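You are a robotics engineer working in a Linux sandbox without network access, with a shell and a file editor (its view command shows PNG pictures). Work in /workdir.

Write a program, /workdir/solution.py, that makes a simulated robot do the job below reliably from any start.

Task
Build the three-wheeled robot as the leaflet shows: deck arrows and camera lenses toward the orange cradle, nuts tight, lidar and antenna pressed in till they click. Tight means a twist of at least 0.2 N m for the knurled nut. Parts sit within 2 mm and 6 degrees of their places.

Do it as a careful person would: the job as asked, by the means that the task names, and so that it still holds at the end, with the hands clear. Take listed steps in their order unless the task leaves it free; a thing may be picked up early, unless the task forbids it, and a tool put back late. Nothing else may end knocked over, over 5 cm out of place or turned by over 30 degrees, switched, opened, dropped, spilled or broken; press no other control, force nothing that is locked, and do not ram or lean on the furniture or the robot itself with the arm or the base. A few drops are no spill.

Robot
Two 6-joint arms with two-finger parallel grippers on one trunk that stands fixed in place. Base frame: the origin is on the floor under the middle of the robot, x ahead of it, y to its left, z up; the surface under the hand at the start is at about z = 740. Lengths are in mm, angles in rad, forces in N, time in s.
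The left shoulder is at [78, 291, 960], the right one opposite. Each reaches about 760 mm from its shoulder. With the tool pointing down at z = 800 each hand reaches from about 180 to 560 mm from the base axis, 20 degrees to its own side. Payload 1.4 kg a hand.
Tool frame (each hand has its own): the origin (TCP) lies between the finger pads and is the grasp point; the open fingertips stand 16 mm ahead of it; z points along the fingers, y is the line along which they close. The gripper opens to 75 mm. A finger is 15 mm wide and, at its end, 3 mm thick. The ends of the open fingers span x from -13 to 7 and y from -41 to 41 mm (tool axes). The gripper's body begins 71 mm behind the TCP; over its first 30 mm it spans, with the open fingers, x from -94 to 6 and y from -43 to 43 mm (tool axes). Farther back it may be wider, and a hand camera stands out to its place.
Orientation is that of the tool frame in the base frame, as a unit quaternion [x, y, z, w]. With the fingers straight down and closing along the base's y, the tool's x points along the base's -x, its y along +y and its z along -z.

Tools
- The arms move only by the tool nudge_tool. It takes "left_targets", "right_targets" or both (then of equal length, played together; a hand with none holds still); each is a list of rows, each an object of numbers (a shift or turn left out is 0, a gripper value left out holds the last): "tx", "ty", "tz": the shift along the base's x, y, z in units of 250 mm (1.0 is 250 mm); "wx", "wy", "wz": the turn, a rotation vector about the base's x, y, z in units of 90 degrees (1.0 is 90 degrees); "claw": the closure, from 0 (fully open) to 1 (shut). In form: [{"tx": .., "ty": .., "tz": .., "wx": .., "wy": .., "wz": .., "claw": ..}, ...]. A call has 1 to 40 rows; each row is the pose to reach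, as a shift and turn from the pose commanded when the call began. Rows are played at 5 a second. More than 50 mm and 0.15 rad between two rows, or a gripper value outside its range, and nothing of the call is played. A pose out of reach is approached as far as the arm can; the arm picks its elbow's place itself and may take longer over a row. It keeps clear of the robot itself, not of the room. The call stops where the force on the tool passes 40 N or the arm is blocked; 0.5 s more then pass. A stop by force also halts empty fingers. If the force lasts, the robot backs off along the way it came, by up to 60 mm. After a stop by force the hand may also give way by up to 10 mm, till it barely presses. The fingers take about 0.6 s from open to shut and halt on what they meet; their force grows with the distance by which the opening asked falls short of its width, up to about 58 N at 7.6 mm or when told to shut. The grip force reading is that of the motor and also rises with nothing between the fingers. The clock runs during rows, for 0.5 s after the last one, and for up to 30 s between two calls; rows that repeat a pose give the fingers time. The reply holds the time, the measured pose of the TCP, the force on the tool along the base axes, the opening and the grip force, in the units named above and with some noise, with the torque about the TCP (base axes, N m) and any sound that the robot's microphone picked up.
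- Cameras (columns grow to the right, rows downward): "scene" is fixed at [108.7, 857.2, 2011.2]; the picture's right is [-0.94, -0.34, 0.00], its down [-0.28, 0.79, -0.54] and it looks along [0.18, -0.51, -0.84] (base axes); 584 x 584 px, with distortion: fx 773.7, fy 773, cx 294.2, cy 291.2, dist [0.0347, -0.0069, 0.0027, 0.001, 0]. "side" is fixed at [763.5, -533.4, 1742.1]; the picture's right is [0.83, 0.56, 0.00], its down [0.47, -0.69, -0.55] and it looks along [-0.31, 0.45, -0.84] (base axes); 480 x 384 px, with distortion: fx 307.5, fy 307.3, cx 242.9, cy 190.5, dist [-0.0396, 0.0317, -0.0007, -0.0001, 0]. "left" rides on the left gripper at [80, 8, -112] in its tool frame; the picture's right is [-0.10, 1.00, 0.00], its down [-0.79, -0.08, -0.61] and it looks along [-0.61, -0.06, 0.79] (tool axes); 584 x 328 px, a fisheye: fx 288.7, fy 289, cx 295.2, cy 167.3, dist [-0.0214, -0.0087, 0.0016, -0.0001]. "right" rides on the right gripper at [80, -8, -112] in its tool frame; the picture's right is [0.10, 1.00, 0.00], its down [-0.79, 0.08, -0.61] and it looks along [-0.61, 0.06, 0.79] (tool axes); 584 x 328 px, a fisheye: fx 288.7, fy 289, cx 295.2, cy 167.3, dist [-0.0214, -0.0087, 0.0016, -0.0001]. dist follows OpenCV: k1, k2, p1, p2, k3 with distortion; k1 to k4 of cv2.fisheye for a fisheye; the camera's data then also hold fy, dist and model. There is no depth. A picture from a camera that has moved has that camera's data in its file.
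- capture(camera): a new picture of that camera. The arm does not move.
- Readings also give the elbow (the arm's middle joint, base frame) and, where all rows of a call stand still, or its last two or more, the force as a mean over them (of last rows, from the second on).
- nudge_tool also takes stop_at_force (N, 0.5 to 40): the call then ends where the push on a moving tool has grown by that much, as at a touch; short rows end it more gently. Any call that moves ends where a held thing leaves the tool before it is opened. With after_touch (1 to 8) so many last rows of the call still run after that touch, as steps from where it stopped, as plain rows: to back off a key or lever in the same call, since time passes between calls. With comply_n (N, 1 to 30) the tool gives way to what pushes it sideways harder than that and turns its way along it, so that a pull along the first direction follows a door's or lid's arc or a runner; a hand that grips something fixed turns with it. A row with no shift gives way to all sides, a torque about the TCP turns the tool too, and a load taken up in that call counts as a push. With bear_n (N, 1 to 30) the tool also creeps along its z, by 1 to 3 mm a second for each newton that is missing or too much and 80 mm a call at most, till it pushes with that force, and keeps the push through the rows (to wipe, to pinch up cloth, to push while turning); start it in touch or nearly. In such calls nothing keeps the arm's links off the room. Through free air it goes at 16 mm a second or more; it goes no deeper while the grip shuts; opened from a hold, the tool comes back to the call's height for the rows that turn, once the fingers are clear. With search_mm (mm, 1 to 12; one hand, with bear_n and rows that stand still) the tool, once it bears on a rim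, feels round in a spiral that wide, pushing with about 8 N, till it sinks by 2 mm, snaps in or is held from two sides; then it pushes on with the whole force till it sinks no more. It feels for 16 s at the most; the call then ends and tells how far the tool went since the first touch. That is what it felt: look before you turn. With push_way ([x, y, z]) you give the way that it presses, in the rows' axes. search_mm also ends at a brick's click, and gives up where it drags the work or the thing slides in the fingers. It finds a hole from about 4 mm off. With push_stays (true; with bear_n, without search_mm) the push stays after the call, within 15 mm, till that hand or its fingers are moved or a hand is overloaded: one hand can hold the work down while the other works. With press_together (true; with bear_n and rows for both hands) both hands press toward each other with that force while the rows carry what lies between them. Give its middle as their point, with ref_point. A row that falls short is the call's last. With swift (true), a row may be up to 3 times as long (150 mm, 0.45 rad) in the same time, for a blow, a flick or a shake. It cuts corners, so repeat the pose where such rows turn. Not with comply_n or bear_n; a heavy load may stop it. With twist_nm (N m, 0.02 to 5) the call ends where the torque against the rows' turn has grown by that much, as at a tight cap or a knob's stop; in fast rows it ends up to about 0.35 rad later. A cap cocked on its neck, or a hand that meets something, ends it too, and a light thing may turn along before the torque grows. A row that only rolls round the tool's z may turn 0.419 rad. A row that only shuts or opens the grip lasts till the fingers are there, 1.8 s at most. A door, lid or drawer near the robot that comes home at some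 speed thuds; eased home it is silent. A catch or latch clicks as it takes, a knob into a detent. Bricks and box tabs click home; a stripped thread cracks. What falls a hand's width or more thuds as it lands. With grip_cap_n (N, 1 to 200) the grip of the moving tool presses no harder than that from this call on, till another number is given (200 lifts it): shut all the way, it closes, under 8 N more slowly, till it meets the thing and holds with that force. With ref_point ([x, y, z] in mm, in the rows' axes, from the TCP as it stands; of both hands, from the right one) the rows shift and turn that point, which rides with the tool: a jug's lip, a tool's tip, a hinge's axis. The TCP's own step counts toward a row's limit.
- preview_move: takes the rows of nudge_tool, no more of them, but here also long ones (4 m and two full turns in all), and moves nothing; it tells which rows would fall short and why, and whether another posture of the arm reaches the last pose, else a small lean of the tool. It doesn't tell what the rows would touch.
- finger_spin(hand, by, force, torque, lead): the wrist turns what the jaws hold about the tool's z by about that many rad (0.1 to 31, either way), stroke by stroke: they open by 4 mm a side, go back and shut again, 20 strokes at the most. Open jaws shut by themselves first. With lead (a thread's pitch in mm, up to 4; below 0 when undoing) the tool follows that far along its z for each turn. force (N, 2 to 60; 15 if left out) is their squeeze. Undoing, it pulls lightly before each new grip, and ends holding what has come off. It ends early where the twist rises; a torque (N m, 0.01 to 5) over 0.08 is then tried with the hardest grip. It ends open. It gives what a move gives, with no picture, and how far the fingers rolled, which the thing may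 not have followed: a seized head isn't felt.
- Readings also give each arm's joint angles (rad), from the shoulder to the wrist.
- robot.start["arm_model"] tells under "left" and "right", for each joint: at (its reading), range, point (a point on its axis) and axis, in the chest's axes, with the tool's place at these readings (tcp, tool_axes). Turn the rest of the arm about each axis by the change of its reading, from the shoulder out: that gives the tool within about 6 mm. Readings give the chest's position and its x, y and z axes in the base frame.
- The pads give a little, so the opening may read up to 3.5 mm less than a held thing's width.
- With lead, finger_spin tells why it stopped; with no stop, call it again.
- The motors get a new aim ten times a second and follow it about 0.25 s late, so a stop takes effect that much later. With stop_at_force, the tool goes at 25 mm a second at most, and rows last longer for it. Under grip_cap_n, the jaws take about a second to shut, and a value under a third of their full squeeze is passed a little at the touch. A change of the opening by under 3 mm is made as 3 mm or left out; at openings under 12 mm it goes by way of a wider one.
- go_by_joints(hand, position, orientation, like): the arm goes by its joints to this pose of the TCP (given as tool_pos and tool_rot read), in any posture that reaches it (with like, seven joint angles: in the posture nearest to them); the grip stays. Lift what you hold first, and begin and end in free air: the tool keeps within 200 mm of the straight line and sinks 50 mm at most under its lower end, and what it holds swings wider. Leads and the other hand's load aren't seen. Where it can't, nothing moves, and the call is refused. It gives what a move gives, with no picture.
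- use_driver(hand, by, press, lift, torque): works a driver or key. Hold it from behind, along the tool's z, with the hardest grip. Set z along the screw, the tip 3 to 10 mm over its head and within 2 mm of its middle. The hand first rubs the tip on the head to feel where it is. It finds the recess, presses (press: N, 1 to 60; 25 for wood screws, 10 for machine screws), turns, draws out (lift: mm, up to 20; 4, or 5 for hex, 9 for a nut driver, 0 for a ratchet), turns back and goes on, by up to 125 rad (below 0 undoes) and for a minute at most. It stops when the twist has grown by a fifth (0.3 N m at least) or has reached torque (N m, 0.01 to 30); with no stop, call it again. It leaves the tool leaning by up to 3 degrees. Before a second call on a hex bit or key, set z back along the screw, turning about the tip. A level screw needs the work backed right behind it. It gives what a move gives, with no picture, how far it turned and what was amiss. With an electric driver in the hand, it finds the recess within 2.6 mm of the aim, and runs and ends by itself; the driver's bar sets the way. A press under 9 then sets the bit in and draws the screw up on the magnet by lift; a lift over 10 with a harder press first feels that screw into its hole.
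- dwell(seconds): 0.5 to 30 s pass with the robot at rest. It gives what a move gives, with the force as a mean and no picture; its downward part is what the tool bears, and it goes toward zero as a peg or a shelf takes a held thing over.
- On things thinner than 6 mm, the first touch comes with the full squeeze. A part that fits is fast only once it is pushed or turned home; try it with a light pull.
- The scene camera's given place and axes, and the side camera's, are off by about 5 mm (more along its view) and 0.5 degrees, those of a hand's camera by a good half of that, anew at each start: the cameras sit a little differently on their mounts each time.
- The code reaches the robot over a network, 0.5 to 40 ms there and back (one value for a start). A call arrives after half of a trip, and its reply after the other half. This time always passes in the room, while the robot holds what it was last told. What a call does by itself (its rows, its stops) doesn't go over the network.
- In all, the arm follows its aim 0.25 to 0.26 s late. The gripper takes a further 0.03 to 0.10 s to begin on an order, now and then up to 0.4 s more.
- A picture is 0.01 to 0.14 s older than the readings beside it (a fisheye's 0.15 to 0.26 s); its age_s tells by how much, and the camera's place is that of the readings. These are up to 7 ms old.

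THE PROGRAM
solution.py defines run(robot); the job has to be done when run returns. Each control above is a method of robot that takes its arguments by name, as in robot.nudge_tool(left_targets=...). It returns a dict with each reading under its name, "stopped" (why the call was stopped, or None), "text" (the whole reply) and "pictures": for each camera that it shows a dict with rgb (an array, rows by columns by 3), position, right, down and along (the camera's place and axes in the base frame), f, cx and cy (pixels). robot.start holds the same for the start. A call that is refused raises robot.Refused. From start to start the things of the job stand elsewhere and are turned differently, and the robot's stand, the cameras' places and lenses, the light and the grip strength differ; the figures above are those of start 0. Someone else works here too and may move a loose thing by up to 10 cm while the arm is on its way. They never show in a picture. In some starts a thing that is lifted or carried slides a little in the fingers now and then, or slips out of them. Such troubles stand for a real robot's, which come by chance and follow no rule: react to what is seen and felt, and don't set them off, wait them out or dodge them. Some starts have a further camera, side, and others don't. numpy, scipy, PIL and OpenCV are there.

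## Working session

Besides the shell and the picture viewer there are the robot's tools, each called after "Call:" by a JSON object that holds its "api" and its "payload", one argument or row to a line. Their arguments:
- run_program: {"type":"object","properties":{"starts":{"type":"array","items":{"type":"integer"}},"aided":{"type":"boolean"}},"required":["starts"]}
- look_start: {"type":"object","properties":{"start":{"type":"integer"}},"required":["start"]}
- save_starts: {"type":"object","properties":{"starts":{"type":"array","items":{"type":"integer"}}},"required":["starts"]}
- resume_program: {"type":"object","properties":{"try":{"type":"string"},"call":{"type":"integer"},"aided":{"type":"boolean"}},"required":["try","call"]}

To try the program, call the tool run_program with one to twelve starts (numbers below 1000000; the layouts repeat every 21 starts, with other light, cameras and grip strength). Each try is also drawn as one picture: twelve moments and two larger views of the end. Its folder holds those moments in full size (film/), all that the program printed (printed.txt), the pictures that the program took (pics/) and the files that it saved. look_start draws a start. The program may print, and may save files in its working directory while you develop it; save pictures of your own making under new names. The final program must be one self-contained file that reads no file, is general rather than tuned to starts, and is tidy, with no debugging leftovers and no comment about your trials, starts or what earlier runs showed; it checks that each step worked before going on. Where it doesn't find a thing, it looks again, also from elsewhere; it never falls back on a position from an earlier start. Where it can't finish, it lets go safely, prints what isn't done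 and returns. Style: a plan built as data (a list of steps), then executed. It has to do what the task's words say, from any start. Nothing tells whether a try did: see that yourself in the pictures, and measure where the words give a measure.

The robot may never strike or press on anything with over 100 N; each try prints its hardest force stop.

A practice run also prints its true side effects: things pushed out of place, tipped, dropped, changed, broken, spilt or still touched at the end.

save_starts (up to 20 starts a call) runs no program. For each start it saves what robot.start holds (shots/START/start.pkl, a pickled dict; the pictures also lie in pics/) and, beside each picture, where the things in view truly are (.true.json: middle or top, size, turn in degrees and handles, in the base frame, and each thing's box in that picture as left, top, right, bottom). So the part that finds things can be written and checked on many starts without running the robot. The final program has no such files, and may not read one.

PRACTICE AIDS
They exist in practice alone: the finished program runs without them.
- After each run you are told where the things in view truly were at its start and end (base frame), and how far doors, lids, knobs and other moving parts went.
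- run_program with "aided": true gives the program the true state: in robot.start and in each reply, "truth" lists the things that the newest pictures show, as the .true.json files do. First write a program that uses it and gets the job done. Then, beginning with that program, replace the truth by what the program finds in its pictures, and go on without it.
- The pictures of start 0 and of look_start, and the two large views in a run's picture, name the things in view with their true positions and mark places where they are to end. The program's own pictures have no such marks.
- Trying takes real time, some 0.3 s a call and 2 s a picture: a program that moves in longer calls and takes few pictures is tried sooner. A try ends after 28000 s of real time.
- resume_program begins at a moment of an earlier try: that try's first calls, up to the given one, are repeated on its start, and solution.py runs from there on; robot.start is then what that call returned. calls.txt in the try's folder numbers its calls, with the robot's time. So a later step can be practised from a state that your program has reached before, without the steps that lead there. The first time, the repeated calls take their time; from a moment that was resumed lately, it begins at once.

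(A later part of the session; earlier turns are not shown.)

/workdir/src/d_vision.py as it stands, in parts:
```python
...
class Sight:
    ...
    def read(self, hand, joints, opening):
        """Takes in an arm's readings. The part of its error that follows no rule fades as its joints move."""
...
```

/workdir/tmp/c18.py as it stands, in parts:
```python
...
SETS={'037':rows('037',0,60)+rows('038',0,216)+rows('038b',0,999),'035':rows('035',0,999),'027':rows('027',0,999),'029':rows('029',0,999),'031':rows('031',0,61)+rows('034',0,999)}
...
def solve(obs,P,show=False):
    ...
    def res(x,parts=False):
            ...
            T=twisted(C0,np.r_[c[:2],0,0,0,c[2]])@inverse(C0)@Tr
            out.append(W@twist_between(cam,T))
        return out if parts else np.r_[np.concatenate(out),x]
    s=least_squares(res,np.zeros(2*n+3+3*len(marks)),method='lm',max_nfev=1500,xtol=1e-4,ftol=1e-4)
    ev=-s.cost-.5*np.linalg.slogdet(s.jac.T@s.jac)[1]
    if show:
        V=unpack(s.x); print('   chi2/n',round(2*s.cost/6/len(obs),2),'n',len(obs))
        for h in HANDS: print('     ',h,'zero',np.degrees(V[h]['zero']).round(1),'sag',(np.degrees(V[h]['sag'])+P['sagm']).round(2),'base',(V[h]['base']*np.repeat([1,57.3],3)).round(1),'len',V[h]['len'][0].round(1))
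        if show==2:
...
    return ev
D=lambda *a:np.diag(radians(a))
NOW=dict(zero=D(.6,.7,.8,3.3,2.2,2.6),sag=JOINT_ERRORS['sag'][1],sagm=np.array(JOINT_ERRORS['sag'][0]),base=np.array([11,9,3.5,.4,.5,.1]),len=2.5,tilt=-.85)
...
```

```bash
cd /workdir && python - <<'E'
s=open('/workdir/tmp/c18.py').read()
s=s.replace("    return ev\n","""        if show==2:
            for r,e in zip(obs,res(s.x,True)): print('        ',r['t'],r['hand'],np.degrees(r['q']).round(),'chi2',(e@e).round(1))
            print('   chassis',(s.x[2*n:].reshape(-1,3)*np.r_[[(20,20,2.9)],[(1.5,1.5,1.15)]*len(marks)]).round(1).tolist())
    return ev
""")
open('/workdir/tmp/c18.py','w').write(s)
E
cat > tmp/c19.py <<'E'
__name__='x'
exec(open('/workdir/tmp/c18.py').read())
LO={**NOW,'zero':D(1.5,3,5,5,2.2,2.6),'base':np.array([2,2,2,.4,.8,.1]),'len':0,'sag':(0,.1,.15,.4,.6,0)}
O=SETS['037']
print(solve(O,LO,2))
O2=[r for r in O if not (r['hand']=='left' and r['t']==3)]
print('without parked'); print(solve(O2,LO,2)); print(solve(O2,NOW,1))
E
OMP_NUM_THREADS=1 python tmp/c19.py
```

```text
   chi2/n 2.29 n 30
      left zero [-2.1 -1.2  2.  -7.8 -0.3  0.8] sag [ 0.    0.12 -0.01  0.37  0.86  0.  ] base [-1.   3.   1.3 -0.1  0.5 -0. ] len 0.0
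      right zero [-2.3  1.9 -1.1 -0.1 -1.8  2.6] sag [ 0.   -0.03  0.19  0.81  0.58  0.  ] base [ 0.9 -2.8  0.7 -0.1 -0.3 -0. ] len 0.0
         3 left [-34.  -9. 100.  68.  -0.   0.] chi2 5.6
         6 right [ 35.  -9. 100.  68.  -1.   0.] chi2 2.5
         9 left [-25.  37.  65.  65.  -4. -73.] chi2 14.9
         12 left [-29.  42.  53.  77.   9.  -8.] chi2 13.0
         15 left [-11.  36.  68.  71.  23.  62.] chi2 1.9
         19 right [ 38.  40.  65.  39.   1. -69.] chi2 1.6
         22 right [39. 43. 51. 63. -9.  1.] chi2 1.4
         25 right [43. 43. 55. 54.  5. 59.] chi2 0.9
         44 right [ 41.  33.  72.  64.  14. 101.] chi2 0.4
         63 left [ 7. 38. 94. 36.  3.  8.] chi2 5.1
         91 left [ 22.  27. 106.  39.   5.  20.] chi2 2.9
         108 right [ 19.  64.  49.  72. -40.  -6.] chi2 4.1
         117 left [-28.  44.  76.  52.  -7. -28.] chi2 17.5
         121 left [21. 49. 75. 41. 18. 38.] chi2 8.9
         135 left [-39.  38.  96.  27.   9.  18.] chi2 7.2
         149 right [  23.   40.   66.   74.  -18. -102.] chi2 1.6
         152 right [ 36.  18. 141. -18.   8.  87.] chi2 1.8
         164 right [23. 56. 68. 27. -8. 81.] chi2 4.7
         169 left [-11.  56.  60.  42.  41.  79.] chi2 19.7
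         215 left [-20.  57.  57.  56. -36. -78.] chi2 7.4
         219 left [-17.  25. 133.  -5.  42.  42.] chi2 10.2
         230 left [-16.  25. 129.   2.  45.  49.] chi2 11.1
         233 left [-17.  42.  76.  19.  21.  16.] chi2 9.2
         237 left [-16.  39.  85.   9.  21.  17.] chi2 17.5
         238 right [ 28.  34.  70.  29. -30.   8.] chi2 25.7
         260 left [-10.  57.  58.  49.  18. -57.] chi2 34.4
         263 left [ -7.  60.  48.  57.  25. -56.] chi2 40.0
         267 right [ 25.  72.  36.  25. -34.   3.] chi2 7.3
         271 left [-32.  50.  48.  62. -18.  65.] chi2 26.4
         274 left [-46.  56.  58.  63. -34.   5.] chi2 51.3
   chassis [[7.2, -15.7, -1.5], [0.9, -1.6, -0.2], [-0.5, 2.1, 0.2], [-5.3, 1.0, 0.1], [1.6, -1.7, -0.1], [-0.1, -1.6, 0.1], [0.0, 0.0, 0.0]]
-315.89088747793346
without parked
   chi2/n 2.33 n 29
      left zero [-2.1 -1.6  2.2 -7.7 -0.4  0.8] sag [ 0.    0.15 -0.07  0.39  0.85  0.  ] base [-1.   3.   0.7 -0.1  0.5 -0. ] len 0.0
      right zero [-2.3  1.8 -1.1 -0.  -1.8  2.7] sag [ 0.   -0.02  0.19  0.81  0.6   0.  ] base [ 0.9 -2.9  0.4 -0.1 -0.3 -0. ] len 0.0
         6 right [ 35.  -9. 100.  68.  -1.   0.] chi2 2.5
         9 left [-25.  37.  65.  65.  -4. -73.] chi2 16.3
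         12 left [-29.  42.  53.  77.   9.  -8.] chi2 12.6
         15 left [-11.  36.  68.  71.  23.  62.] chi2 1.7
         19 right [ 38.  40.  65.  39.   1. -69.] chi2 1.3
         22 right [39. 43. 51. 63. -9.  1.] chi2 1.4
         25 right [43. 43. 55. 54.  5. 59.] chi2 0.8
         44 right [ 41.  33.  72.  64.  14. 101.] chi2 0.4
         63 left [ 7. 38. 94. 36.  3.  8.] chi2 5.3
         91 left [ 22.  27. 106.  39.   5.  20.] chi2 2.9
         108 right [ 19.  64.  49.  72. -40.  -6.] chi2 4.2
         117 left [-28.  44.  76.  52.  -7. -28.] chi2 17.1
         121 left [21. 49. 75. 41. 18. 38.] chi2 9.2
         135 left [-39.  38.  96.  27.   9.  18.] chi2 7.9
         149 right [  23.   40.   66.   74.  -18. -102.] chi2 1.7
         152 right [ 36.  18. 141. -18.   8.  87.] chi2 1.7
         164 right [23. 56. 68. 27. -8. 81.] chi2 4.4
         169 left [-11.  56.  60.  42.  41.  79.] chi2 18.5
         215 left [-20.  57.  57.  56. -36. -78.] chi2 6.7
         219 left [-17.  25. 133.  -5.  42.  42.] chi2 10.9
         230 left [-16.  25. 129.   2.  45.  49.] chi2 11.7
         233 left [-17.  42.  76.  19.  21.  16.] chi2 9.0
         237 left [-16.  39.  85.   9.  21.  17.] chi2 18.7
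         238 right [ 28.  34.  70.  29. -30.   8.] chi2 25.8
         260 left [-10.  57.  58.  49.  18. -57.] chi2 33.7
         263 left [ -7.  60.  48.  57.  25. -56.] chi2 38.4
         267 right [ 25.  72.  36.  25. -34.   3.] chi2 7.0
         271 left [-32.  50.  48.  62. -18.  65.] chi2 26.3
         274 left [-46.  56.  58.  63. -34.   5.] chi2 50.3
   chassis [[7.0, -15.8, -1.5], [1.2, -1.5, -0.2], [-0.5, 2.1, 0.2], [-5.2, 0.9, 0.1], [1.6, -1.7, -0.1], [-0.2, -1.6, 0.1], [0.0, 0.0, 0.0]]
-311.2813758583548
   chi2/n 2.03 n 29
      left zero [-0.2 -0.4  1.3 -7.5 -0.3  0.8] sag [0.   0.03 0.11 0.38 0.94 0.  ] base [-16.2   3.6  -5.2  -0.    0.3  -0. ] len 8.8
      right zero [-0.3  0.5 -0.1  0.1 -1.8  2.7] sag [0.   0.04 0.06 0.73 0.72 0.  ] base [14.8 -3.3  0.7 -0.2 -0.  -0. ] len -3.0
-278.65027132992833
```

```bash
cd /workdir; ls; wc -l src/*.py; cat dev/build.py; cat dev/m_full.py; ls runs | tail -5
```

```text
dev
n
pics
runs
shots
solution.py
src
start0
tmp
   153 src/a_math.py
   135 src/b_shapes.py
   176 src/c_parts.py
   512 src/d_vision.py
   223 src/e_search.py
   259 src/f_arm.py
   149 src/g_space.py
   183 src/h_eyes.py
   225 src/i_grasps.py
   569 src/j_hands.py
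    37 src/k_plan.py
  2621 total
#!/usr/bin/env python
"""build.py            -> final solution.py (no #dbg lines)
build.py MAIN.py [k=v] -> dev solution.py with tail and dev_main from MAIN.py"""
import sys,glob,re
src="\n\n".join(open(f).read().strip("\n")+"\n" for f in sorted(glob.glob('/workdir/src/*.py')))
if len(sys.argv)<2:
    src="".join(l for l in src.splitlines(True) if not l.rstrip().endswith('#dbg'))
else:
    src+=open('/workdir/dev/tail.py').read()+"\n"+open(sys.argv[1]).read()+"\n"+"".join(a+"\n" for a in sys.argv[2:])
compile(src,'solution.py','exec')
open('/workdir/solution.py','w').write(src); print('built',src.count("\n"),'lines')
def dev_main(robot): _final_run(robot)
034_start13
035_start95
036_start95
037_start115
038_start115
```

```bash
cd /workdir; cat src/j_hands.py
```

```text
# ---------------------------------------------------------------- handling

WEIGHTS = {"drive": 1.4, "battery": 1.2, "lower": 0.9, "upper": 0.8, "lidar": 0.8, "computer": 0.5, "stereo": 0.5, "nut": 0.4}
LEAD, TIGHT, BIT = 1 / (2 * np.pi), 0.29, radians(18)
FORCES = (5, 11, 17, 23, 28, 32, 35)
SNUG, LOOSE = spread(0.8, 0.8, 0.6, 1.2, 1.2, 1.5), spread(1.5, 1.5, 4, 3, 3, 3)
SLIDES = spread(0.5, 0.1, 0.5, 0.3, 1.2, 0.3), spread(2.5, 0.3, 2.5, 1.5, 5, 1.5), spread(7, 1, 7, 3, 18, 3)


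def outline(half_x, half_y, z=0):
    return np.array([(x, y, z) for x in (-half_x, half_x) for y in (-half_y, half_y)])


def circle(radius, z=0, turns=ROUND):
    return carry(turns, [(-radius, 0, z)])[:, 0]


# The points with which a part meets its seat, and how much lower than the last the first of them is held on the way in.
# A part that goes over a stud leans the other way.
FEET = {"drive": (outline(13.5, 17.5, -14.5), 3.6), "battery": (outline(17.6, 35.5), 3.6), "computer": (outline(16.5, 27.6), 3.2),
        "stereo": (outline(11.3, 32.3), 3.2), "lidar": (circle(9), 1.2), "antenna": (circle(3.2, -8), 0.5),
        "short": (circle(3, -15), -0.5), "long": (circle(3, -25), -0.5), "nut": (circle(3), -0.4),
        **{kind: (circle(STUD_OUT, 0, THIRDS), 2.0) for kind in DECKS}}


@dataclass
class Step:
    """One part and its seat: a frame on the base part, and how far above it the part begins to engage."""
    kind: str
    base: str
    frame: np.ndarray
    entry: float
    drops: tuple = (0,)
    finish: str = "rest"
    catch: float = 3.8


def right(miss):
    """Whether a part that is this far from its seat counts as sitting in it."""
    return norm(miss[:2]) < 1.7 and miss[2] > -1.7 and norm(miss[3:]) < radians(4.5)


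class Hands:
    """Picks parts up, sets them down and seats them."""

    def __init__(self, eyes):
        self.eyes, self.rig, self.sight, self.planner = eyes, eyes.rig, eyes.sight, Planner(eyes.rig)

    def tool_for(self, body, frame):
        """The pose of the tool that puts the part that it holds at this frame."""
        return frame @ inverse(self.sight.belief.values[body])

    def spare(self, arm, body, tool, width, most):
        """The opening that leaves the fingers as much room beside the part as beside all else."""
        openings = np.minimum(width + 2 * np.arange(3.5, most + 0.1, 0.5), OPEN)
        postures, space = arm.joints_for(np.array([backed(tool, height) for height in (0, 12, 25)])), Space(arm, skip=[body])
        room = [min(space.gaps(arm.balls(postures, opening, loaded=False), floor=1).min() + 1.5, (opening - width) / 2)
                for opening in openings]
        return openings[np.argmax(room)]

    def overlap(self, body, tool):
        """How far the fingertips reach down beside the part."""
        skin = carry(self.sight.where(body), body.shape.skin)
        tips = carry(tool, [(-5, 0, 15), (7, 0, 15)])
        return skin[norm((skin - tips[0])[:, :2], axis=1) < 30, 2].max(initial=0) - tips[:, 2].min()

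    def reach(self, arm, body, grasp, width):
        """Brings the open fingers down beside the part; tells whether it stayed where it was meanwhile."""
        def goal():
            return self.sight.where(body) @ grasp

        opening = self.spare(arm, body, goal(), width, 8)
        travel(arm, arm.joints_for(backed(goal(), HOVER)), opening)
        if not self.eyes.check(self.eyes.shoot(arm.hand), body):
            return False
        spare = (opening - width) / 2
        weights = np.diag(1 / np.array([2, min(2, spare / 3), 3, 0.04, 0.06, 0.04])) @ twist_axes(goal()).T
        above = np.clip(self.overlap(body, goal()) + 6, 10, HOVER - 8)
        arm.follow(arm.line(backed(goal(), above)), pace=20)
        if not self.eyes.check(self.eyes.shoot(arm.hand), body):
            return False
        arm.settle(backed(goal(), above), weights, 4)
        arm.follow(arm.line(goal(), 5), pace=10, touching=True)
        note("pick miss", twist_between(arm.tool, goal()) @ twist_axes(goal()) * np.repeat([1, 57.3], 3), "above", above, "opening", opening)  #dbg
        arm.settle(goal(), np.diag(1 / np.array([2.5, 2.5, 2.2, 0.05, 0.07, 0.05])) @ twist_axes(goal()).T, 3, touching=True)
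        if norm(twist_between(arm.tool, goal())[:3]) > 5.5:
            raise Trouble(f"the fingers do not get down beside the {body.name}")
        return True

    def pick(self, body, move):
        """Grips the part; tells whether it stayed where it was till then."""
        arm = move.arm
        if not self.reach(arm, body, move.grasp, move.width):
            return False
        arm.relax()
        arm.grip(0)
        note("gripped", arm.opening, move.width, self.rig.reply[arm.hand + "_gripper_force"])  #dbg
        if not max(SHUT, move.width - 4.5) < arm.opening < move.width + 2.5:
            raise Trouble(f"the fingers do not hold the {body.name} as meant")
        self.sight.attach(body, arm.hand, move.grasp)
        arm.friction.weigh(WEIGHTS.get(body.kind, 0.2))
        return True

    def let_go(self, arm, rise, cov):
        body = arm.load
        opening = self.spare(arm, body, arm.tool, arm.opening, 5)
        arm.relax()
        self.sight.release(body, cov)
        arm.friction.weigh(0)
        arm.grip(opening)
        arm.rise(max(rise, self.overlap(body, arm.tool) + 8))

    def set_down(self, arm, frame):
        body = arm.load
        travel(arm, arm.joints_for(shift(z=HOVER) @ self.tool_for(body, frame)))
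        self.see(arm, [arm.hand])
        arm.follow(arm.line(shift(z=6) @ self.tool_for(body, frame)), pace=20)
        arm.follow(arm.line(shift(z=-4) @ self.tool_for(body, frame), 4), pace=5, touching=True)
        note("set down", twist_between(self.sight.where(body), frame) * np.repeat([1, 57.3], 3))  #dbg
        self.let_go(arm, HOVER, spread(2, 2, 2, 3, 3, 3))
        self.eyes.check(self.eyes.shoot(arm.hand), body)

    def drag(self, body, whim):
        """Draws a part that no grasp reaches nearer over the bench, and finds it again."""
        if not (haul := self.planner.haul(body, whim)):
            self.eyes.relocate([body])
            raise Trouble(f"no hand gets hold of the {body.name}")
        arm, pinch, width, way = haul
        if self.reach(arm, body, pinch, width):
            opening = arm.opening
            arm.relax()
            arm.grip(0)
            note("pinched", arm.opening, width)  #dbg
            if arm.opening > SHUT:
                arm.follow(arm.line(pose(at=way) @ arm.tool), pace=15, touching=True)
                self.sight.nudge([body], way * (1, 1, 0), np.zeros((6, 6)))
                arm.relax()
            arm.grip(opening)
            arm.rise(HOVER)
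            self.eyes.relocate([body])

    # ---- seating

    def seat_frame(self, step):
        return self.sight.where(self.eyes.parts(step.base)[0]) @ step.frame

    def wheel_way(self, step):
        """The way to a drive unit's wheel, which hangs lower than its foot and has to pass outside the cradle."""
        return self.seat_frame(step)[:3, 0] * (step.kind == "drive")

    def seat_frames(self, step):
        """All frames at which the part may be let go, and what each costs for each arm, which feels its way in outward."""
        seat, turns, drops = self.seat_frame(step), KINDS[step.kind].turns, np.array(step.drops)
        against = [[40 * max(arm.outward(seat[:3, 3]) @ self.wheel_way(step) - 0.55, 0)] for arm in self.rig.arms.values()]
        return (shift(z=drops)[:, None] @ seat @ turns).reshape(-1, 4, 4), np.repeat(drops / 24, len(turns)) + against

    def miss(self, body, step):
        """The twist from the part to its seat, turns that don't matter aside."""
        frame, seat, turns = self.sight.where(body), self.seat_frame(step), KINDS[step.kind].turns
        if len(turns) < len(ROUND):
            return min((twist_between(frame, goal) for goal in seat @ turns), key=lambda twist: norm(twist[3:]))
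        axis = frame[:3, 2] * (np.sign(frame[2, 2]) if len(turns) > len(ROUND) else 1)
        lean = np.cross(axis, seat[:3, 2])
        return np.r_[seat[:3, 3] - frame[:3, 3], unit(lean) * np.arctan2(norm(lean), axis @ seat[:3, 2])]

    def aligned(self, body, step, height, twist=np.zeros(6)):
        """The pose of the tool that holds the part square over its seat, this far up, but for a twist about its foot."""
        seat, foot = twisted(self.sight.where(body), self.miss(body, step)), self.foot(body, step)
        return self.tool_for(body, twisted(shift(z=height) @ seat, twist_at(self.sight.where(body)[:3, 3] - foot) @ twist))

    def foot(self, body, step):
        return self.sight.where(body)[:3, 3] + UP * FEET[step.kind][0][0, 2]

    def height(self, body, step):
        return -self.miss(body, step)[2]

    def engaged(self, body, step):
        """Whether the part is in its seat or on its stud, if not all the way down."""
        miss = self.miss(body, step)
        return norm(miss[:2]) < 4 and -4 < -miss[2] < step.entry - 2 and norm(miss[3:]) < radians(10)

    def lean(self, step, way):
        """The turn that dips the part's leading corner, so that it finds the seat first and stops at its far wall."""
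        feet, dip = FEET[step.kind]
        feet = (feet * (1, 1, 0)) @ self.seat_frame(step)[:3, :3].T
        slope = np.linalg.pinv(feet)[:, (feet @ way).argmax()]
        return np.cross(UP, slope) * dip / np.ptp(feet @ slope)

    def watch(self, arm, step, way):
        """Brings the other hand's camera to where it sees the seat from another side; gives the cameras to look with."""
        other, target = self.rig.other(arm), carry(self.seat_frame(step), (0, 0, step.entry + SHAPES[step.kind].corners[:, 2].min()))
        view = self.sight.where(self.eyes.album[-1])[:3, 2] * (1, 1, 0)
        try:
            space = Space.beside(other, way)
            other.follow(Space.beside(other).route(space.viewpoint(target, 190, 330, 32, unlike=[unit(view)])))
            return arm.hand, other.hand
        except Trouble:
            return arm.hand,

    def see(self, arm, cameras):
        """Measures the part that the hand holds with these cameras; it has slid only if that fits clearly better."""
        if arm.opening < SHUT:
            raise Trouble(f"the {arm.load.name} has slipped out of the fingers")
        sight, body, pictures, trials = self.sight, arm.load, [self.eyes.shoot(camera) for camera in cameras], []
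        prior = sight.belief
        for doubt, order in itertools.product(SLIDES, itertools.permutations(pictures)):
            sight.belief = prior.copy()
            sight.loosen_grip(body, doubt)
            shares = [sight.fit(picture, body, 0.42) for picture in order]
            slid = norm(carry(sight.belief.values[body] - prior.values[body], body.shape.corners), axis=1).mean()
            found = np.mean([max(share, 0.3) ** 3 for share in shares if share is not None] or [1]) ** (1 / 3)
            trials.append((found - min(slid / 60, 0.25), sight.belief))
            note("  see", shares, slid, trials[-1][0])  #dbg
            if trials[-1][0] > 0.78 + 0.08 * (len(cameras) == 1):
                break
        sight.belief = max(trials, key=lambda trial: trial[0])[1]

    def approach(self, arm, step, cameras):
        """Brings the part just over its seat and a little short of it, moving outward last."""
        body, out = arm.load, arm.outward(self.seat_frame(step)[:3, 3])
        wheel = self.wheel_way(step)
        lean, level = self.lean(step, out - 3 * wheel), step.entry + abs(FEET[step.kind][1]) / 2 + 3

        def leaning(height, ahead):
            """The tool's pose at this height and this far out, with as much of the lean as the arm reaches."""
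            for share in (1, 0.6, 0.3, 0):
                if np.isfinite(arm.strain(arm.joints_for(self.aligned(body, step, level, np.r_[3 * out, share * lean])))):
                    break
            return self.aligned(body, step, height, np.r_[ahead * out + wheel * max(2 - ahead * out @ wheel, 0), share * lean])

        for _ in range(3):
            arm.follow(arm.line(leaning(level + 5, -6)), pace=10)
            note("hover", self.state(arm, step))  #dbg
            if self.height(body, step) > level:
                break
        self.see(arm, cameras)
        goal = leaning(level, -2.5)
        arm.follow(arm.line(goal), pace=6)
        span = norm(FEET[step.kind][0][0, :2]) * (len(KINDS[step.kind].turns) < len(ROUND))
        weights = np.vstack([np.r_[np.cross(UP, out), 0, 0, 0] / 2, np.r_[0, 0, 0, out] / 0.025, np.r_[0, 0, 0, UP] * span / 0.45])
        arm.settle(goal, weights @ twist_at(self.foot(body, step) - arm.tool[:3, 3]), 3, usable=(0, 4, 5))
        note("approach", self.state(arm, step), "lean", np.degrees(lean))  #dbg

    def state(self, arm, step):  #dbg
        m, out = self.miss(arm.load, step), arm.outward(self.seat_frame(step)[:3, 3])  #dbg
        m = -twist_at(self.foot(arm.load, step) - self.sight.where(arm.load)[:3, 3]) @ m  #dbg
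        return np.r_[m[:3] @ out, m[:3] @ np.cross(UP, out), m[2] - step.entry, np.degrees(m[3:])]  #dbg

    def rub(self, arm, step, level, depth, advance):
        """Rubs the part from side to side under a light push, and outward, till it sinks this deep under the level it rides on."""
        body, foot = arm.load, self.foot(arm.load, step)
        out, slopes = arm.outward(foot), arm.jacobian(foot)
        side = np.cross(UP, out)
        ways = np.array([np.r_[out, 0, 0, 0], np.r_[side, 0, 0, 0], np.r_[UP, 0, 0, 0], np.r_[0, 0, 0, UP]]) @ slopes
        outward, across, about = np.zeros((3, 6))
        outward[1:3], across[0] = np.linalg.solve(ways[[0, 2], 1:3], (1, 0)), 1 / ways[1, 0]
        about[[0, 5]] = np.linalg.solve(ways[[1, 3]][:, [0, 5]], (0, 1)) * (step.kind in DECKS)

        def off():
            miss = twist_at(self.foot(body, step) - self.sight.where(body)[:3, 3]) @ self.miss(body, step)
            return -miss[:3] @ out, -miss[:3] @ side

        press, clicks = arm.friction.lag(arm.joints, 1)[1] + radians(0.45), self.rig.clicks
        aim = arm.reading + arm.friction.lag(arm.joints, np.array([0, 0, -0.8 * bool(advance), 0, 0, 0]))
        aim += slopes[2] * -2 / 1000 / STIFFNESS - off()[1] * across
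        swing, last, heights = 7, off(), [self.height(body, step)]
        for count in range(24):
            aloft = bool(advance) and heights[-1] > level + 0.5
            if aloft and count > 3 and heights[-3] - heights[-1] < 0.5:
                level, aloft, press = heights[-1], False, press - radians(0.24)
            press += radians(0.12) * (aloft and count > 0)
            fall = np.clip(heights[-1] - level - 0.5, 0, 6) if aloft else 1.5 * (heights[-1] < step.entry - 1.8)
            aim[1] = arm.reading[1] + press + fall / -ways[2, 1]
            aim += outward * advance * (np.clip(-2.5 - last[0], 0, 2) + (not aloft))
            arm.send([aim + (-1) ** count * swing * across + (-1) ** (count // 2) * radians(2) * about * (not aloft)], pace=4)
            now = off()
< truncated lines 277-293 >
...       self.see(arm, [arm.hand])
        cameras = self.watch(arm, step, way[1:])
        for attempt in range(4):
            self.approach(arm, step, cameras)
            caught = self.rub(arm, step, step.entry, step.catch, 0.6)
            self.eyes.jostle(0.3, 0.5)
            if caught:
                return cameras
            self.see(arm, cameras); note("missed", self.state(arm, step))  #dbg
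            arm.follow(arm.line(shift(z=step.entry + 8 - self.height(body, step)) @ arm.tool), pace=8, touching=True)
            self.see(arm, cameras)
        raise Trouble(f"the {body.name} does not go into its seat")

    def lower(self, arm, step, height, cameras):
        """Straightens the part and slides it down its seat to this height, in strides that grow as long as it follows.

        A spacer wedges on its stud if the soft wrist gives way, so for it the aims lead by a push straight down.
        """
        body, stalls = arm.load, 0
        stride, force, end = (4, 3, height - 1) if step.kind in SPACERS else (14, 0, height - 4)
        while stalls < 5:
            start, push = self.height(body, step), (force + 2 * stalls) * arm.give(self.foot(body, step))
            stride = min(stride, start - end)
            arm.follow(arm.line(self.aligned(body, step, start - stride), 6), pace=8, touching=True, push=push)
            now = self.height(body, step)
            note("down", self.state(arm, step), now, "to", height, "stride", stride, "lag", np.degrees(arm.aim - arm.reading))  #dbg
            if now < height + 2.5:
                return
            if start - now > max(0.4 * stride, 1.5):
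                stride = min(2 * stride, 30)
                continue
            stride, stalls = 8, stalls + 1
            if stalls % 2:
                self.rub(arm, step, now - 2.5, 0, 0)
            else:
                self.see(arm, cameras)

    def centre(self, arm, step, cameras, clicks):
        """Takes the part off the walls of its pocket, in which it has some play, and presses it home if it sits tight."""
        body = arm.load
        self.see(arm, cameras)
        note("centre", self.miss(body, step) * np.repeat([1, 57.3], 3))  #dbg
        high = self.height(body, step) > 1.2
        if norm(self.miss(body, step)[:2]) > 1.1:
            weights = np.diag(1 / np.array([1.2, 1.2, 2.5, 0.04, 0.04, 0.04])) @ twist_at(self.foot(body, step) - arm.tool[:3, 3])
            arm.settle(self.aligned(body, step, 1.8), weights, 6, touching=True)
            note("centred", self.miss(body, step) * np.repeat([1, 57.3], 3))  #dbg
        for forces in (FORCES[:2], FORCES[1:4], FORCES[2:6]):
            if high:
                self.press(arm, self.foot(body, step), clicks, forces)
                cameras = [arm.hand]
                self.see(arm, cameras)
                high = self.height(body, step) > 1.5
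                note("pressed", self.miss(body, step) * np.repeat([1, 57.3], 3))  #dbg
        return cameras

    def press(self, arm, point, clicks, forces=FORCES):
        """Pushes straight down at this point, harder and harder, till there have been more than so many clicks."""
        park(self.rig.other(arm))
        push = arm.give(point)
        start = arm.reading + arm.friction.lag(arm.joints, np.sign(push) * (abs(push) > 2e-4))
        for force in forces:
            if self.rig.clicks == clicks:
                arm.send([start + push * force] * 2, pace=20)
                note("press", force, arm.tool[:3, 3], "F", self.rig.reply[arm.hand + "_force"], self.rig.reply[arm.hand + "_ft_torque"], "lag", np.degrees(arm.aim - arm.reading), self.rig.clicks - clicks)  #dbg
        arm.send([start], pace=35)

    def push(self, arm, body, clicks):
        """Presses on the part's top with the tips of the shut fingers."""
        arm.grip(0)
        top = carry(self.sight.where(body), (0, 0, body.shape.corners[:, 2].max()))
        tool = pose(arm.tool[:3, :3], top) @ shift(-1, 0, -15)
        arm.follow(arm.line(shift(z=8) @ tool), pace=15)
        arm.follow(arm.line(shift(z=-4) @ tool, 4), pace=6, touching=True)
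        self.press(arm, top, clicks)
        arm.rise(HOVER)

    def screw(self, body, step):
        """Turns the nut down stroke by stroke with a light grip, near the end bit by bit, and tightens it once it bears."""
        arm, first, span, lowest = self.planner.stroke(body, self.seat_frame(step))
        angle, idle = span / 2, [0.08]

        def tools(angles):
            foot = self.sight.where(body)[:3, 3] + UP * max(lowest - self.height(body, step), 0)
            return pose(at=foot) @ turn("z", -np.array(angles)) @ first

        def swing(end, opening):
            """Turns the hand round the nut to this angle; gives the twist that is felt there."""
            nonlocal angle
            angles, angle = np.linspace(angle, end, int(abs(end - angle) / BIT + 1.8)), end
            arm.swing(arm.joints_for(tools(angles)), opening)
            note("  swing", np.degrees(end), "h", self.height(body, step), "M", self.rig.reply[arm.hand + "_ft_torque"], arm.opening, self.rig.reply[arm.hand + "_gripper_force"], "lag", np.degrees(arm.aim - arm.reading), "off", twist_between(tools(end), arm.tool)[:3] @ (turn("z", -end) @ pose(np.c_[np.cross(first[:3, 1], UP), first[:3, 1], UP]))[:3, :3])  #dbg
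            if norm(twist_between(tools(end), arm.tool)[:3]) > 11:
                raise Trouble(f"the fingers catch on something beside the {body.name}")
            return self.rig.reply[arm.hand + "_ft_torque"][2]

        def probe(opening):
            """The twist after one short stroke. The soft arm and pads limit it, so that it cannot strip the thread."""
            swing((span - BIT) / 2, NUT_FREE)
            arm.grip(opening)
            return swing((span + BIT) / 2, opening)

        def tighten():
            """Tells whether the nut withstands the twist asked for, twice running, under a firmer and firmer grip."""
            empty, twists = probe(NUT_FREE), [0]
            for squeeze in (4.5, 6, 8, 8, 8, 8):
                twists.append(probe(NUT_WIDTH - squeeze) - empty)
                note("tighten", twists[-1])  #dbg
                if min(twists[-2:]) > TIGHT or twists[-1] < 0.1:
                    break
            arm.relax()
            arm.grip(NUT_FREE)
            return np.mean(sorted(twists)[-2:]) > TIGHT - 0.04 and twists[-1] > 0.2

        park(self.rig.other(arm))
        note("stroke", arm.hand, np.degrees(span), "lowest", lowest, "lean", np.degrees(np.arccos(-first[2, 2])), (inverse(first) @ (0, 0, 11.65, 1))[:3], np.degrees(arm.joints_for(tools([0, span]))).round().tolist())  #dbg
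        if not self.reach(arm, body, inverse(self.sight.where(body)) @ tools(angle), NUT_WIDTH):
            raise Trouble(f"the {body.name} is not on its stud")
        bears = self.height(body, step) < 0.7
        for count in range(int(8.5 / LEAD / span) + 4):
            if bears and tighten():
                break
            swing(0, NUT_FREE)
            if count % 3 == 2:
                self.eyes.jostle(0.2, 0.4)
                self.sight.fit(self.eyes.shoot(arm.hand), body, 0.4)
                note("height", self.height(body, step))  #dbg
            bears = False
            while angle < span - 0.1 and not bears:
                height = self.height(body, step)
                turned = min(max((height - 0.6) / LEAD, 2 * BIT), span - angle)
                twist = swing(angle + turned, NUT_WIDTH - 2.4)
                self.sight.nudge([body], -0.9 * LEAD * turned * UP, spread(0.01, 0.01, 0.1, 0.01, 0.01, 0.01))
                idle += [twist] * int(height > 1)
                bears = twist > np.median(idle) + 0.1 + 0.06 * (height > 2)
            bears |= self.height(body, step) < -0.9
        else:
            raise Trouble(f"the {body.name} does not get tight")
        arm.rise(HOVER)
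        self.eyes.jostle(0.7, 1.5)
        self.verify(body, step, [arm.hand])

    def verify(self, body, step, cameras, height=0):
        """Checks by eye, if need be from more sides, that the part sits in its seat or this far up on it."""
        sight, eyes = self.sight, self.eyes
        seat = inverse(self.seat_frame(step)) @ shift(z=height) @ twisted(sight.where(body), self.miss(body, step))
        pictures, body.seated = [eyes.shoot(camera) for camera in cameras], False

        def trial(prior, doubt):
            """The belief, the share of edges found and the miss, when the part may be this far from its place."""
            sight.belief = prior.copy()
            sight.tie(body, eyes.parts(step.base)[0], self.seat_frame(step) @ seat, doubt)
            areas = np.array([sight.presence(picture, body)[1] for picture in pictures])
            shares = [(sight.fit(pictures[k], body, 0.3), areas[k] ** 0.5) for k in np.argsort(-areas) if areas[k] > 170]
            shares, weights = np.array([found for found in shares if found[0] is not None] or [(0, 1)]).T
            return sight.belief, np.average(shares, weights=weights), self.miss(body, step) + np.r_[height * UP, 0, 0, 0]

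        for looks in range(3):
            if looks:
                target = carry(self.seat_frame(step), body.shape.middle)
                views = [unit(sight.where(old)[:3, 2] * (1, 1, 0)) for old in pictures]
                pictures.append(eyes.look(eyes.nearest_arm(target), target, 170, 300, 40, unlike=views))
            prior = sight.belief
            (snug, share, miss), (loose, best, far) = (trial(prior, doubt) for doubt in (SNUG, (1 + looks) ** 2 * LOOSE))
            note("verify", share, miss * np.repeat([1, 57.3], 3), best, far * np.repeat([1, 57.3], 3))  #dbg
            if share > 0.42 and right(miss) and (share > best - 0.08 or right(far)):
                sight.belief, body.seated = snug, not height
                return
            sight.belief = prior
        sight.belief = loose
        if best < 0.4:
            eyes.relocate([body])
        raise Trouble(f"the {body.name} does not sit right")

    # ---- whole steps

    def candidates(self, step):
        """The loose parts of the step's kind, the nearest to the seat first."""
        bodies = [body for body in self.eyes.parts(step.kind) if not body.seated]
        if not bodies:
            self.eyes.survey()
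            raise Trouble(f"the {KINDS[step.kind].name} was not to be seen")
        return sorted(bodies, key=lambda body: norm((self.sight.where(body) - self.seat_frame(step))[:3, 3]))

    def advance(self, step, clicks, whim):
        """Makes the next move toward the step's end; tells whether that is reached."""
        self.eyes.keep(0)
        self.eyes.hints = {step.kind: shift(z=np.arange(0, step.entry + 3, 3)) @ self.seat_frame(step)}
        bodies = self.candidates(step)
        body, engaged = bodies[0], self.engaged(bodies[0], step)
        if step.kind == "stereo" and body not in self.eyes.faced:
            self.eyes.face(body)
            return False
        if engaged and step.finish == "screw":
            self.screw(body, step)
            return True
        if engaged and right(self.miss(body, step)) and (step.finish in ("rest", "centre") or self.rig.clicks > clicks):
            self.verify(body, step, [])
            return True
        for body in bodies[:1] if engaged else bodies:
            if move := self.planner.plan(body, *self.seat_frames(step), step.entry + 14, whim):
                break
        else:
            self.drag(body, whim)
            return False
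        note("move", move.arm.hand, move.width, move.final, move.target[:3, 3], np.degrees(move.arm.joints_for(self.sight.where(body) @ move.grasp)), np.degrees(move.arm.joints_for(move.target @ move.grasp)))  #dbg
        arm, cameras, drop = move.arm, [move.arm.hand], (move.target - self.seat_frame(step))[2, 3]
        if not self.pick(body, move):
            return False
        if not engaged:
            arm.rise(HOVER, pace=15)
            self.see(arm, [arm.hand])
            if not move.final:
                self.set_down(arm, move.target)
                return False
            cameras = self.insert(arm, step, move)
        if step.finish != "screw":
            self.lower(arm, step, drop, cameras)
        if step.finish == "centre":
            cameras = self.centre(arm, step, cameras, clicks)
        if step.finish == "press":
            self.press(arm, self.foot(body, step), clicks)
        self.let_go(arm, max(step.entry + 12 - drop, 30), np.zeros((6, 6)))
        if step.finish == "push" and self.rig.clicks == clicks:
            self.push(arm, body, clicks)
        if step.finish in ("press", "push"):
            if self.rig.clicks == clicks:
                raise Trouble(f"the {body.name} does not click")
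            cameras = [arm.hand]
        self.verify(body, step, cameras, drop * (step.finish == "screw"))
        if step.finish == "screw":
            self.screw(body, step)
        return True

    def recover(self, step):
        """Leaves both hands empty and in free air, and every part's place known."""
        for arm in sorted(self.rig.arms.values(), key=lambda arm: bool(arm.load)):
            body = arm.load
            arm.reset()
            if body:
                arm.grip(0)
            if body and arm.opening > SHUT and self.engaged(body, step):
                self.let_go(arm, step.entry + 12, spread(1, 1, 3, 2, 2, 2))
            elif body and arm.opening > SHUT:
                if Space(arm).clearance(arm.joints[None])[0] < 20:
                    arm.rise(HOVER, pace=15)
                self.see(arm, [arm.hand])
                self.set_down(arm, self.planner.spot_for(arm))
            elif body:
                self.sight.release(body, spread(3, 3, 3, 5, 5, 5))
                arm.friction.weigh(0)
                arm.rise(HOVER)
                self.eyes.relocate([body])
            else:
                if Space(arm).clearance(arm.joints[None])[0] < 12:
                    arm.grip(min(arm.opening + 8, OPEN))
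                    arm.rise(HOVER)
                with suppress(Trouble):
                    park(arm)

    def place(self, step):
        """Takes a part of the step's kind to its seat, if need be in several moves and after mishaps."""
        clicks, mishaps, sound = self.rig.clicks, 0, True
        for _ in range(16):
            try:
                if not sound:
                    self.eyes.jostle(1.5, 2)
                    self.recover(step)
                sound = True
                if self.advance(step, clicks, min(mishaps, 3)):
                    return
            except self.rig.troubles as trouble:
                print(f"Trying again: {trouble}.")
                note("TROUBLE", trouble, "" if isinstance(trouble, Trouble) else traceback.format_exc())  #dbg
                mishaps, sound = mishaps + 1, False
                if mishaps > globals().get("MAX_MISHAPS", 99): break  #dbg
        raise Trouble(f"the {KINDS[step.kind].name} could not be fitted")
```

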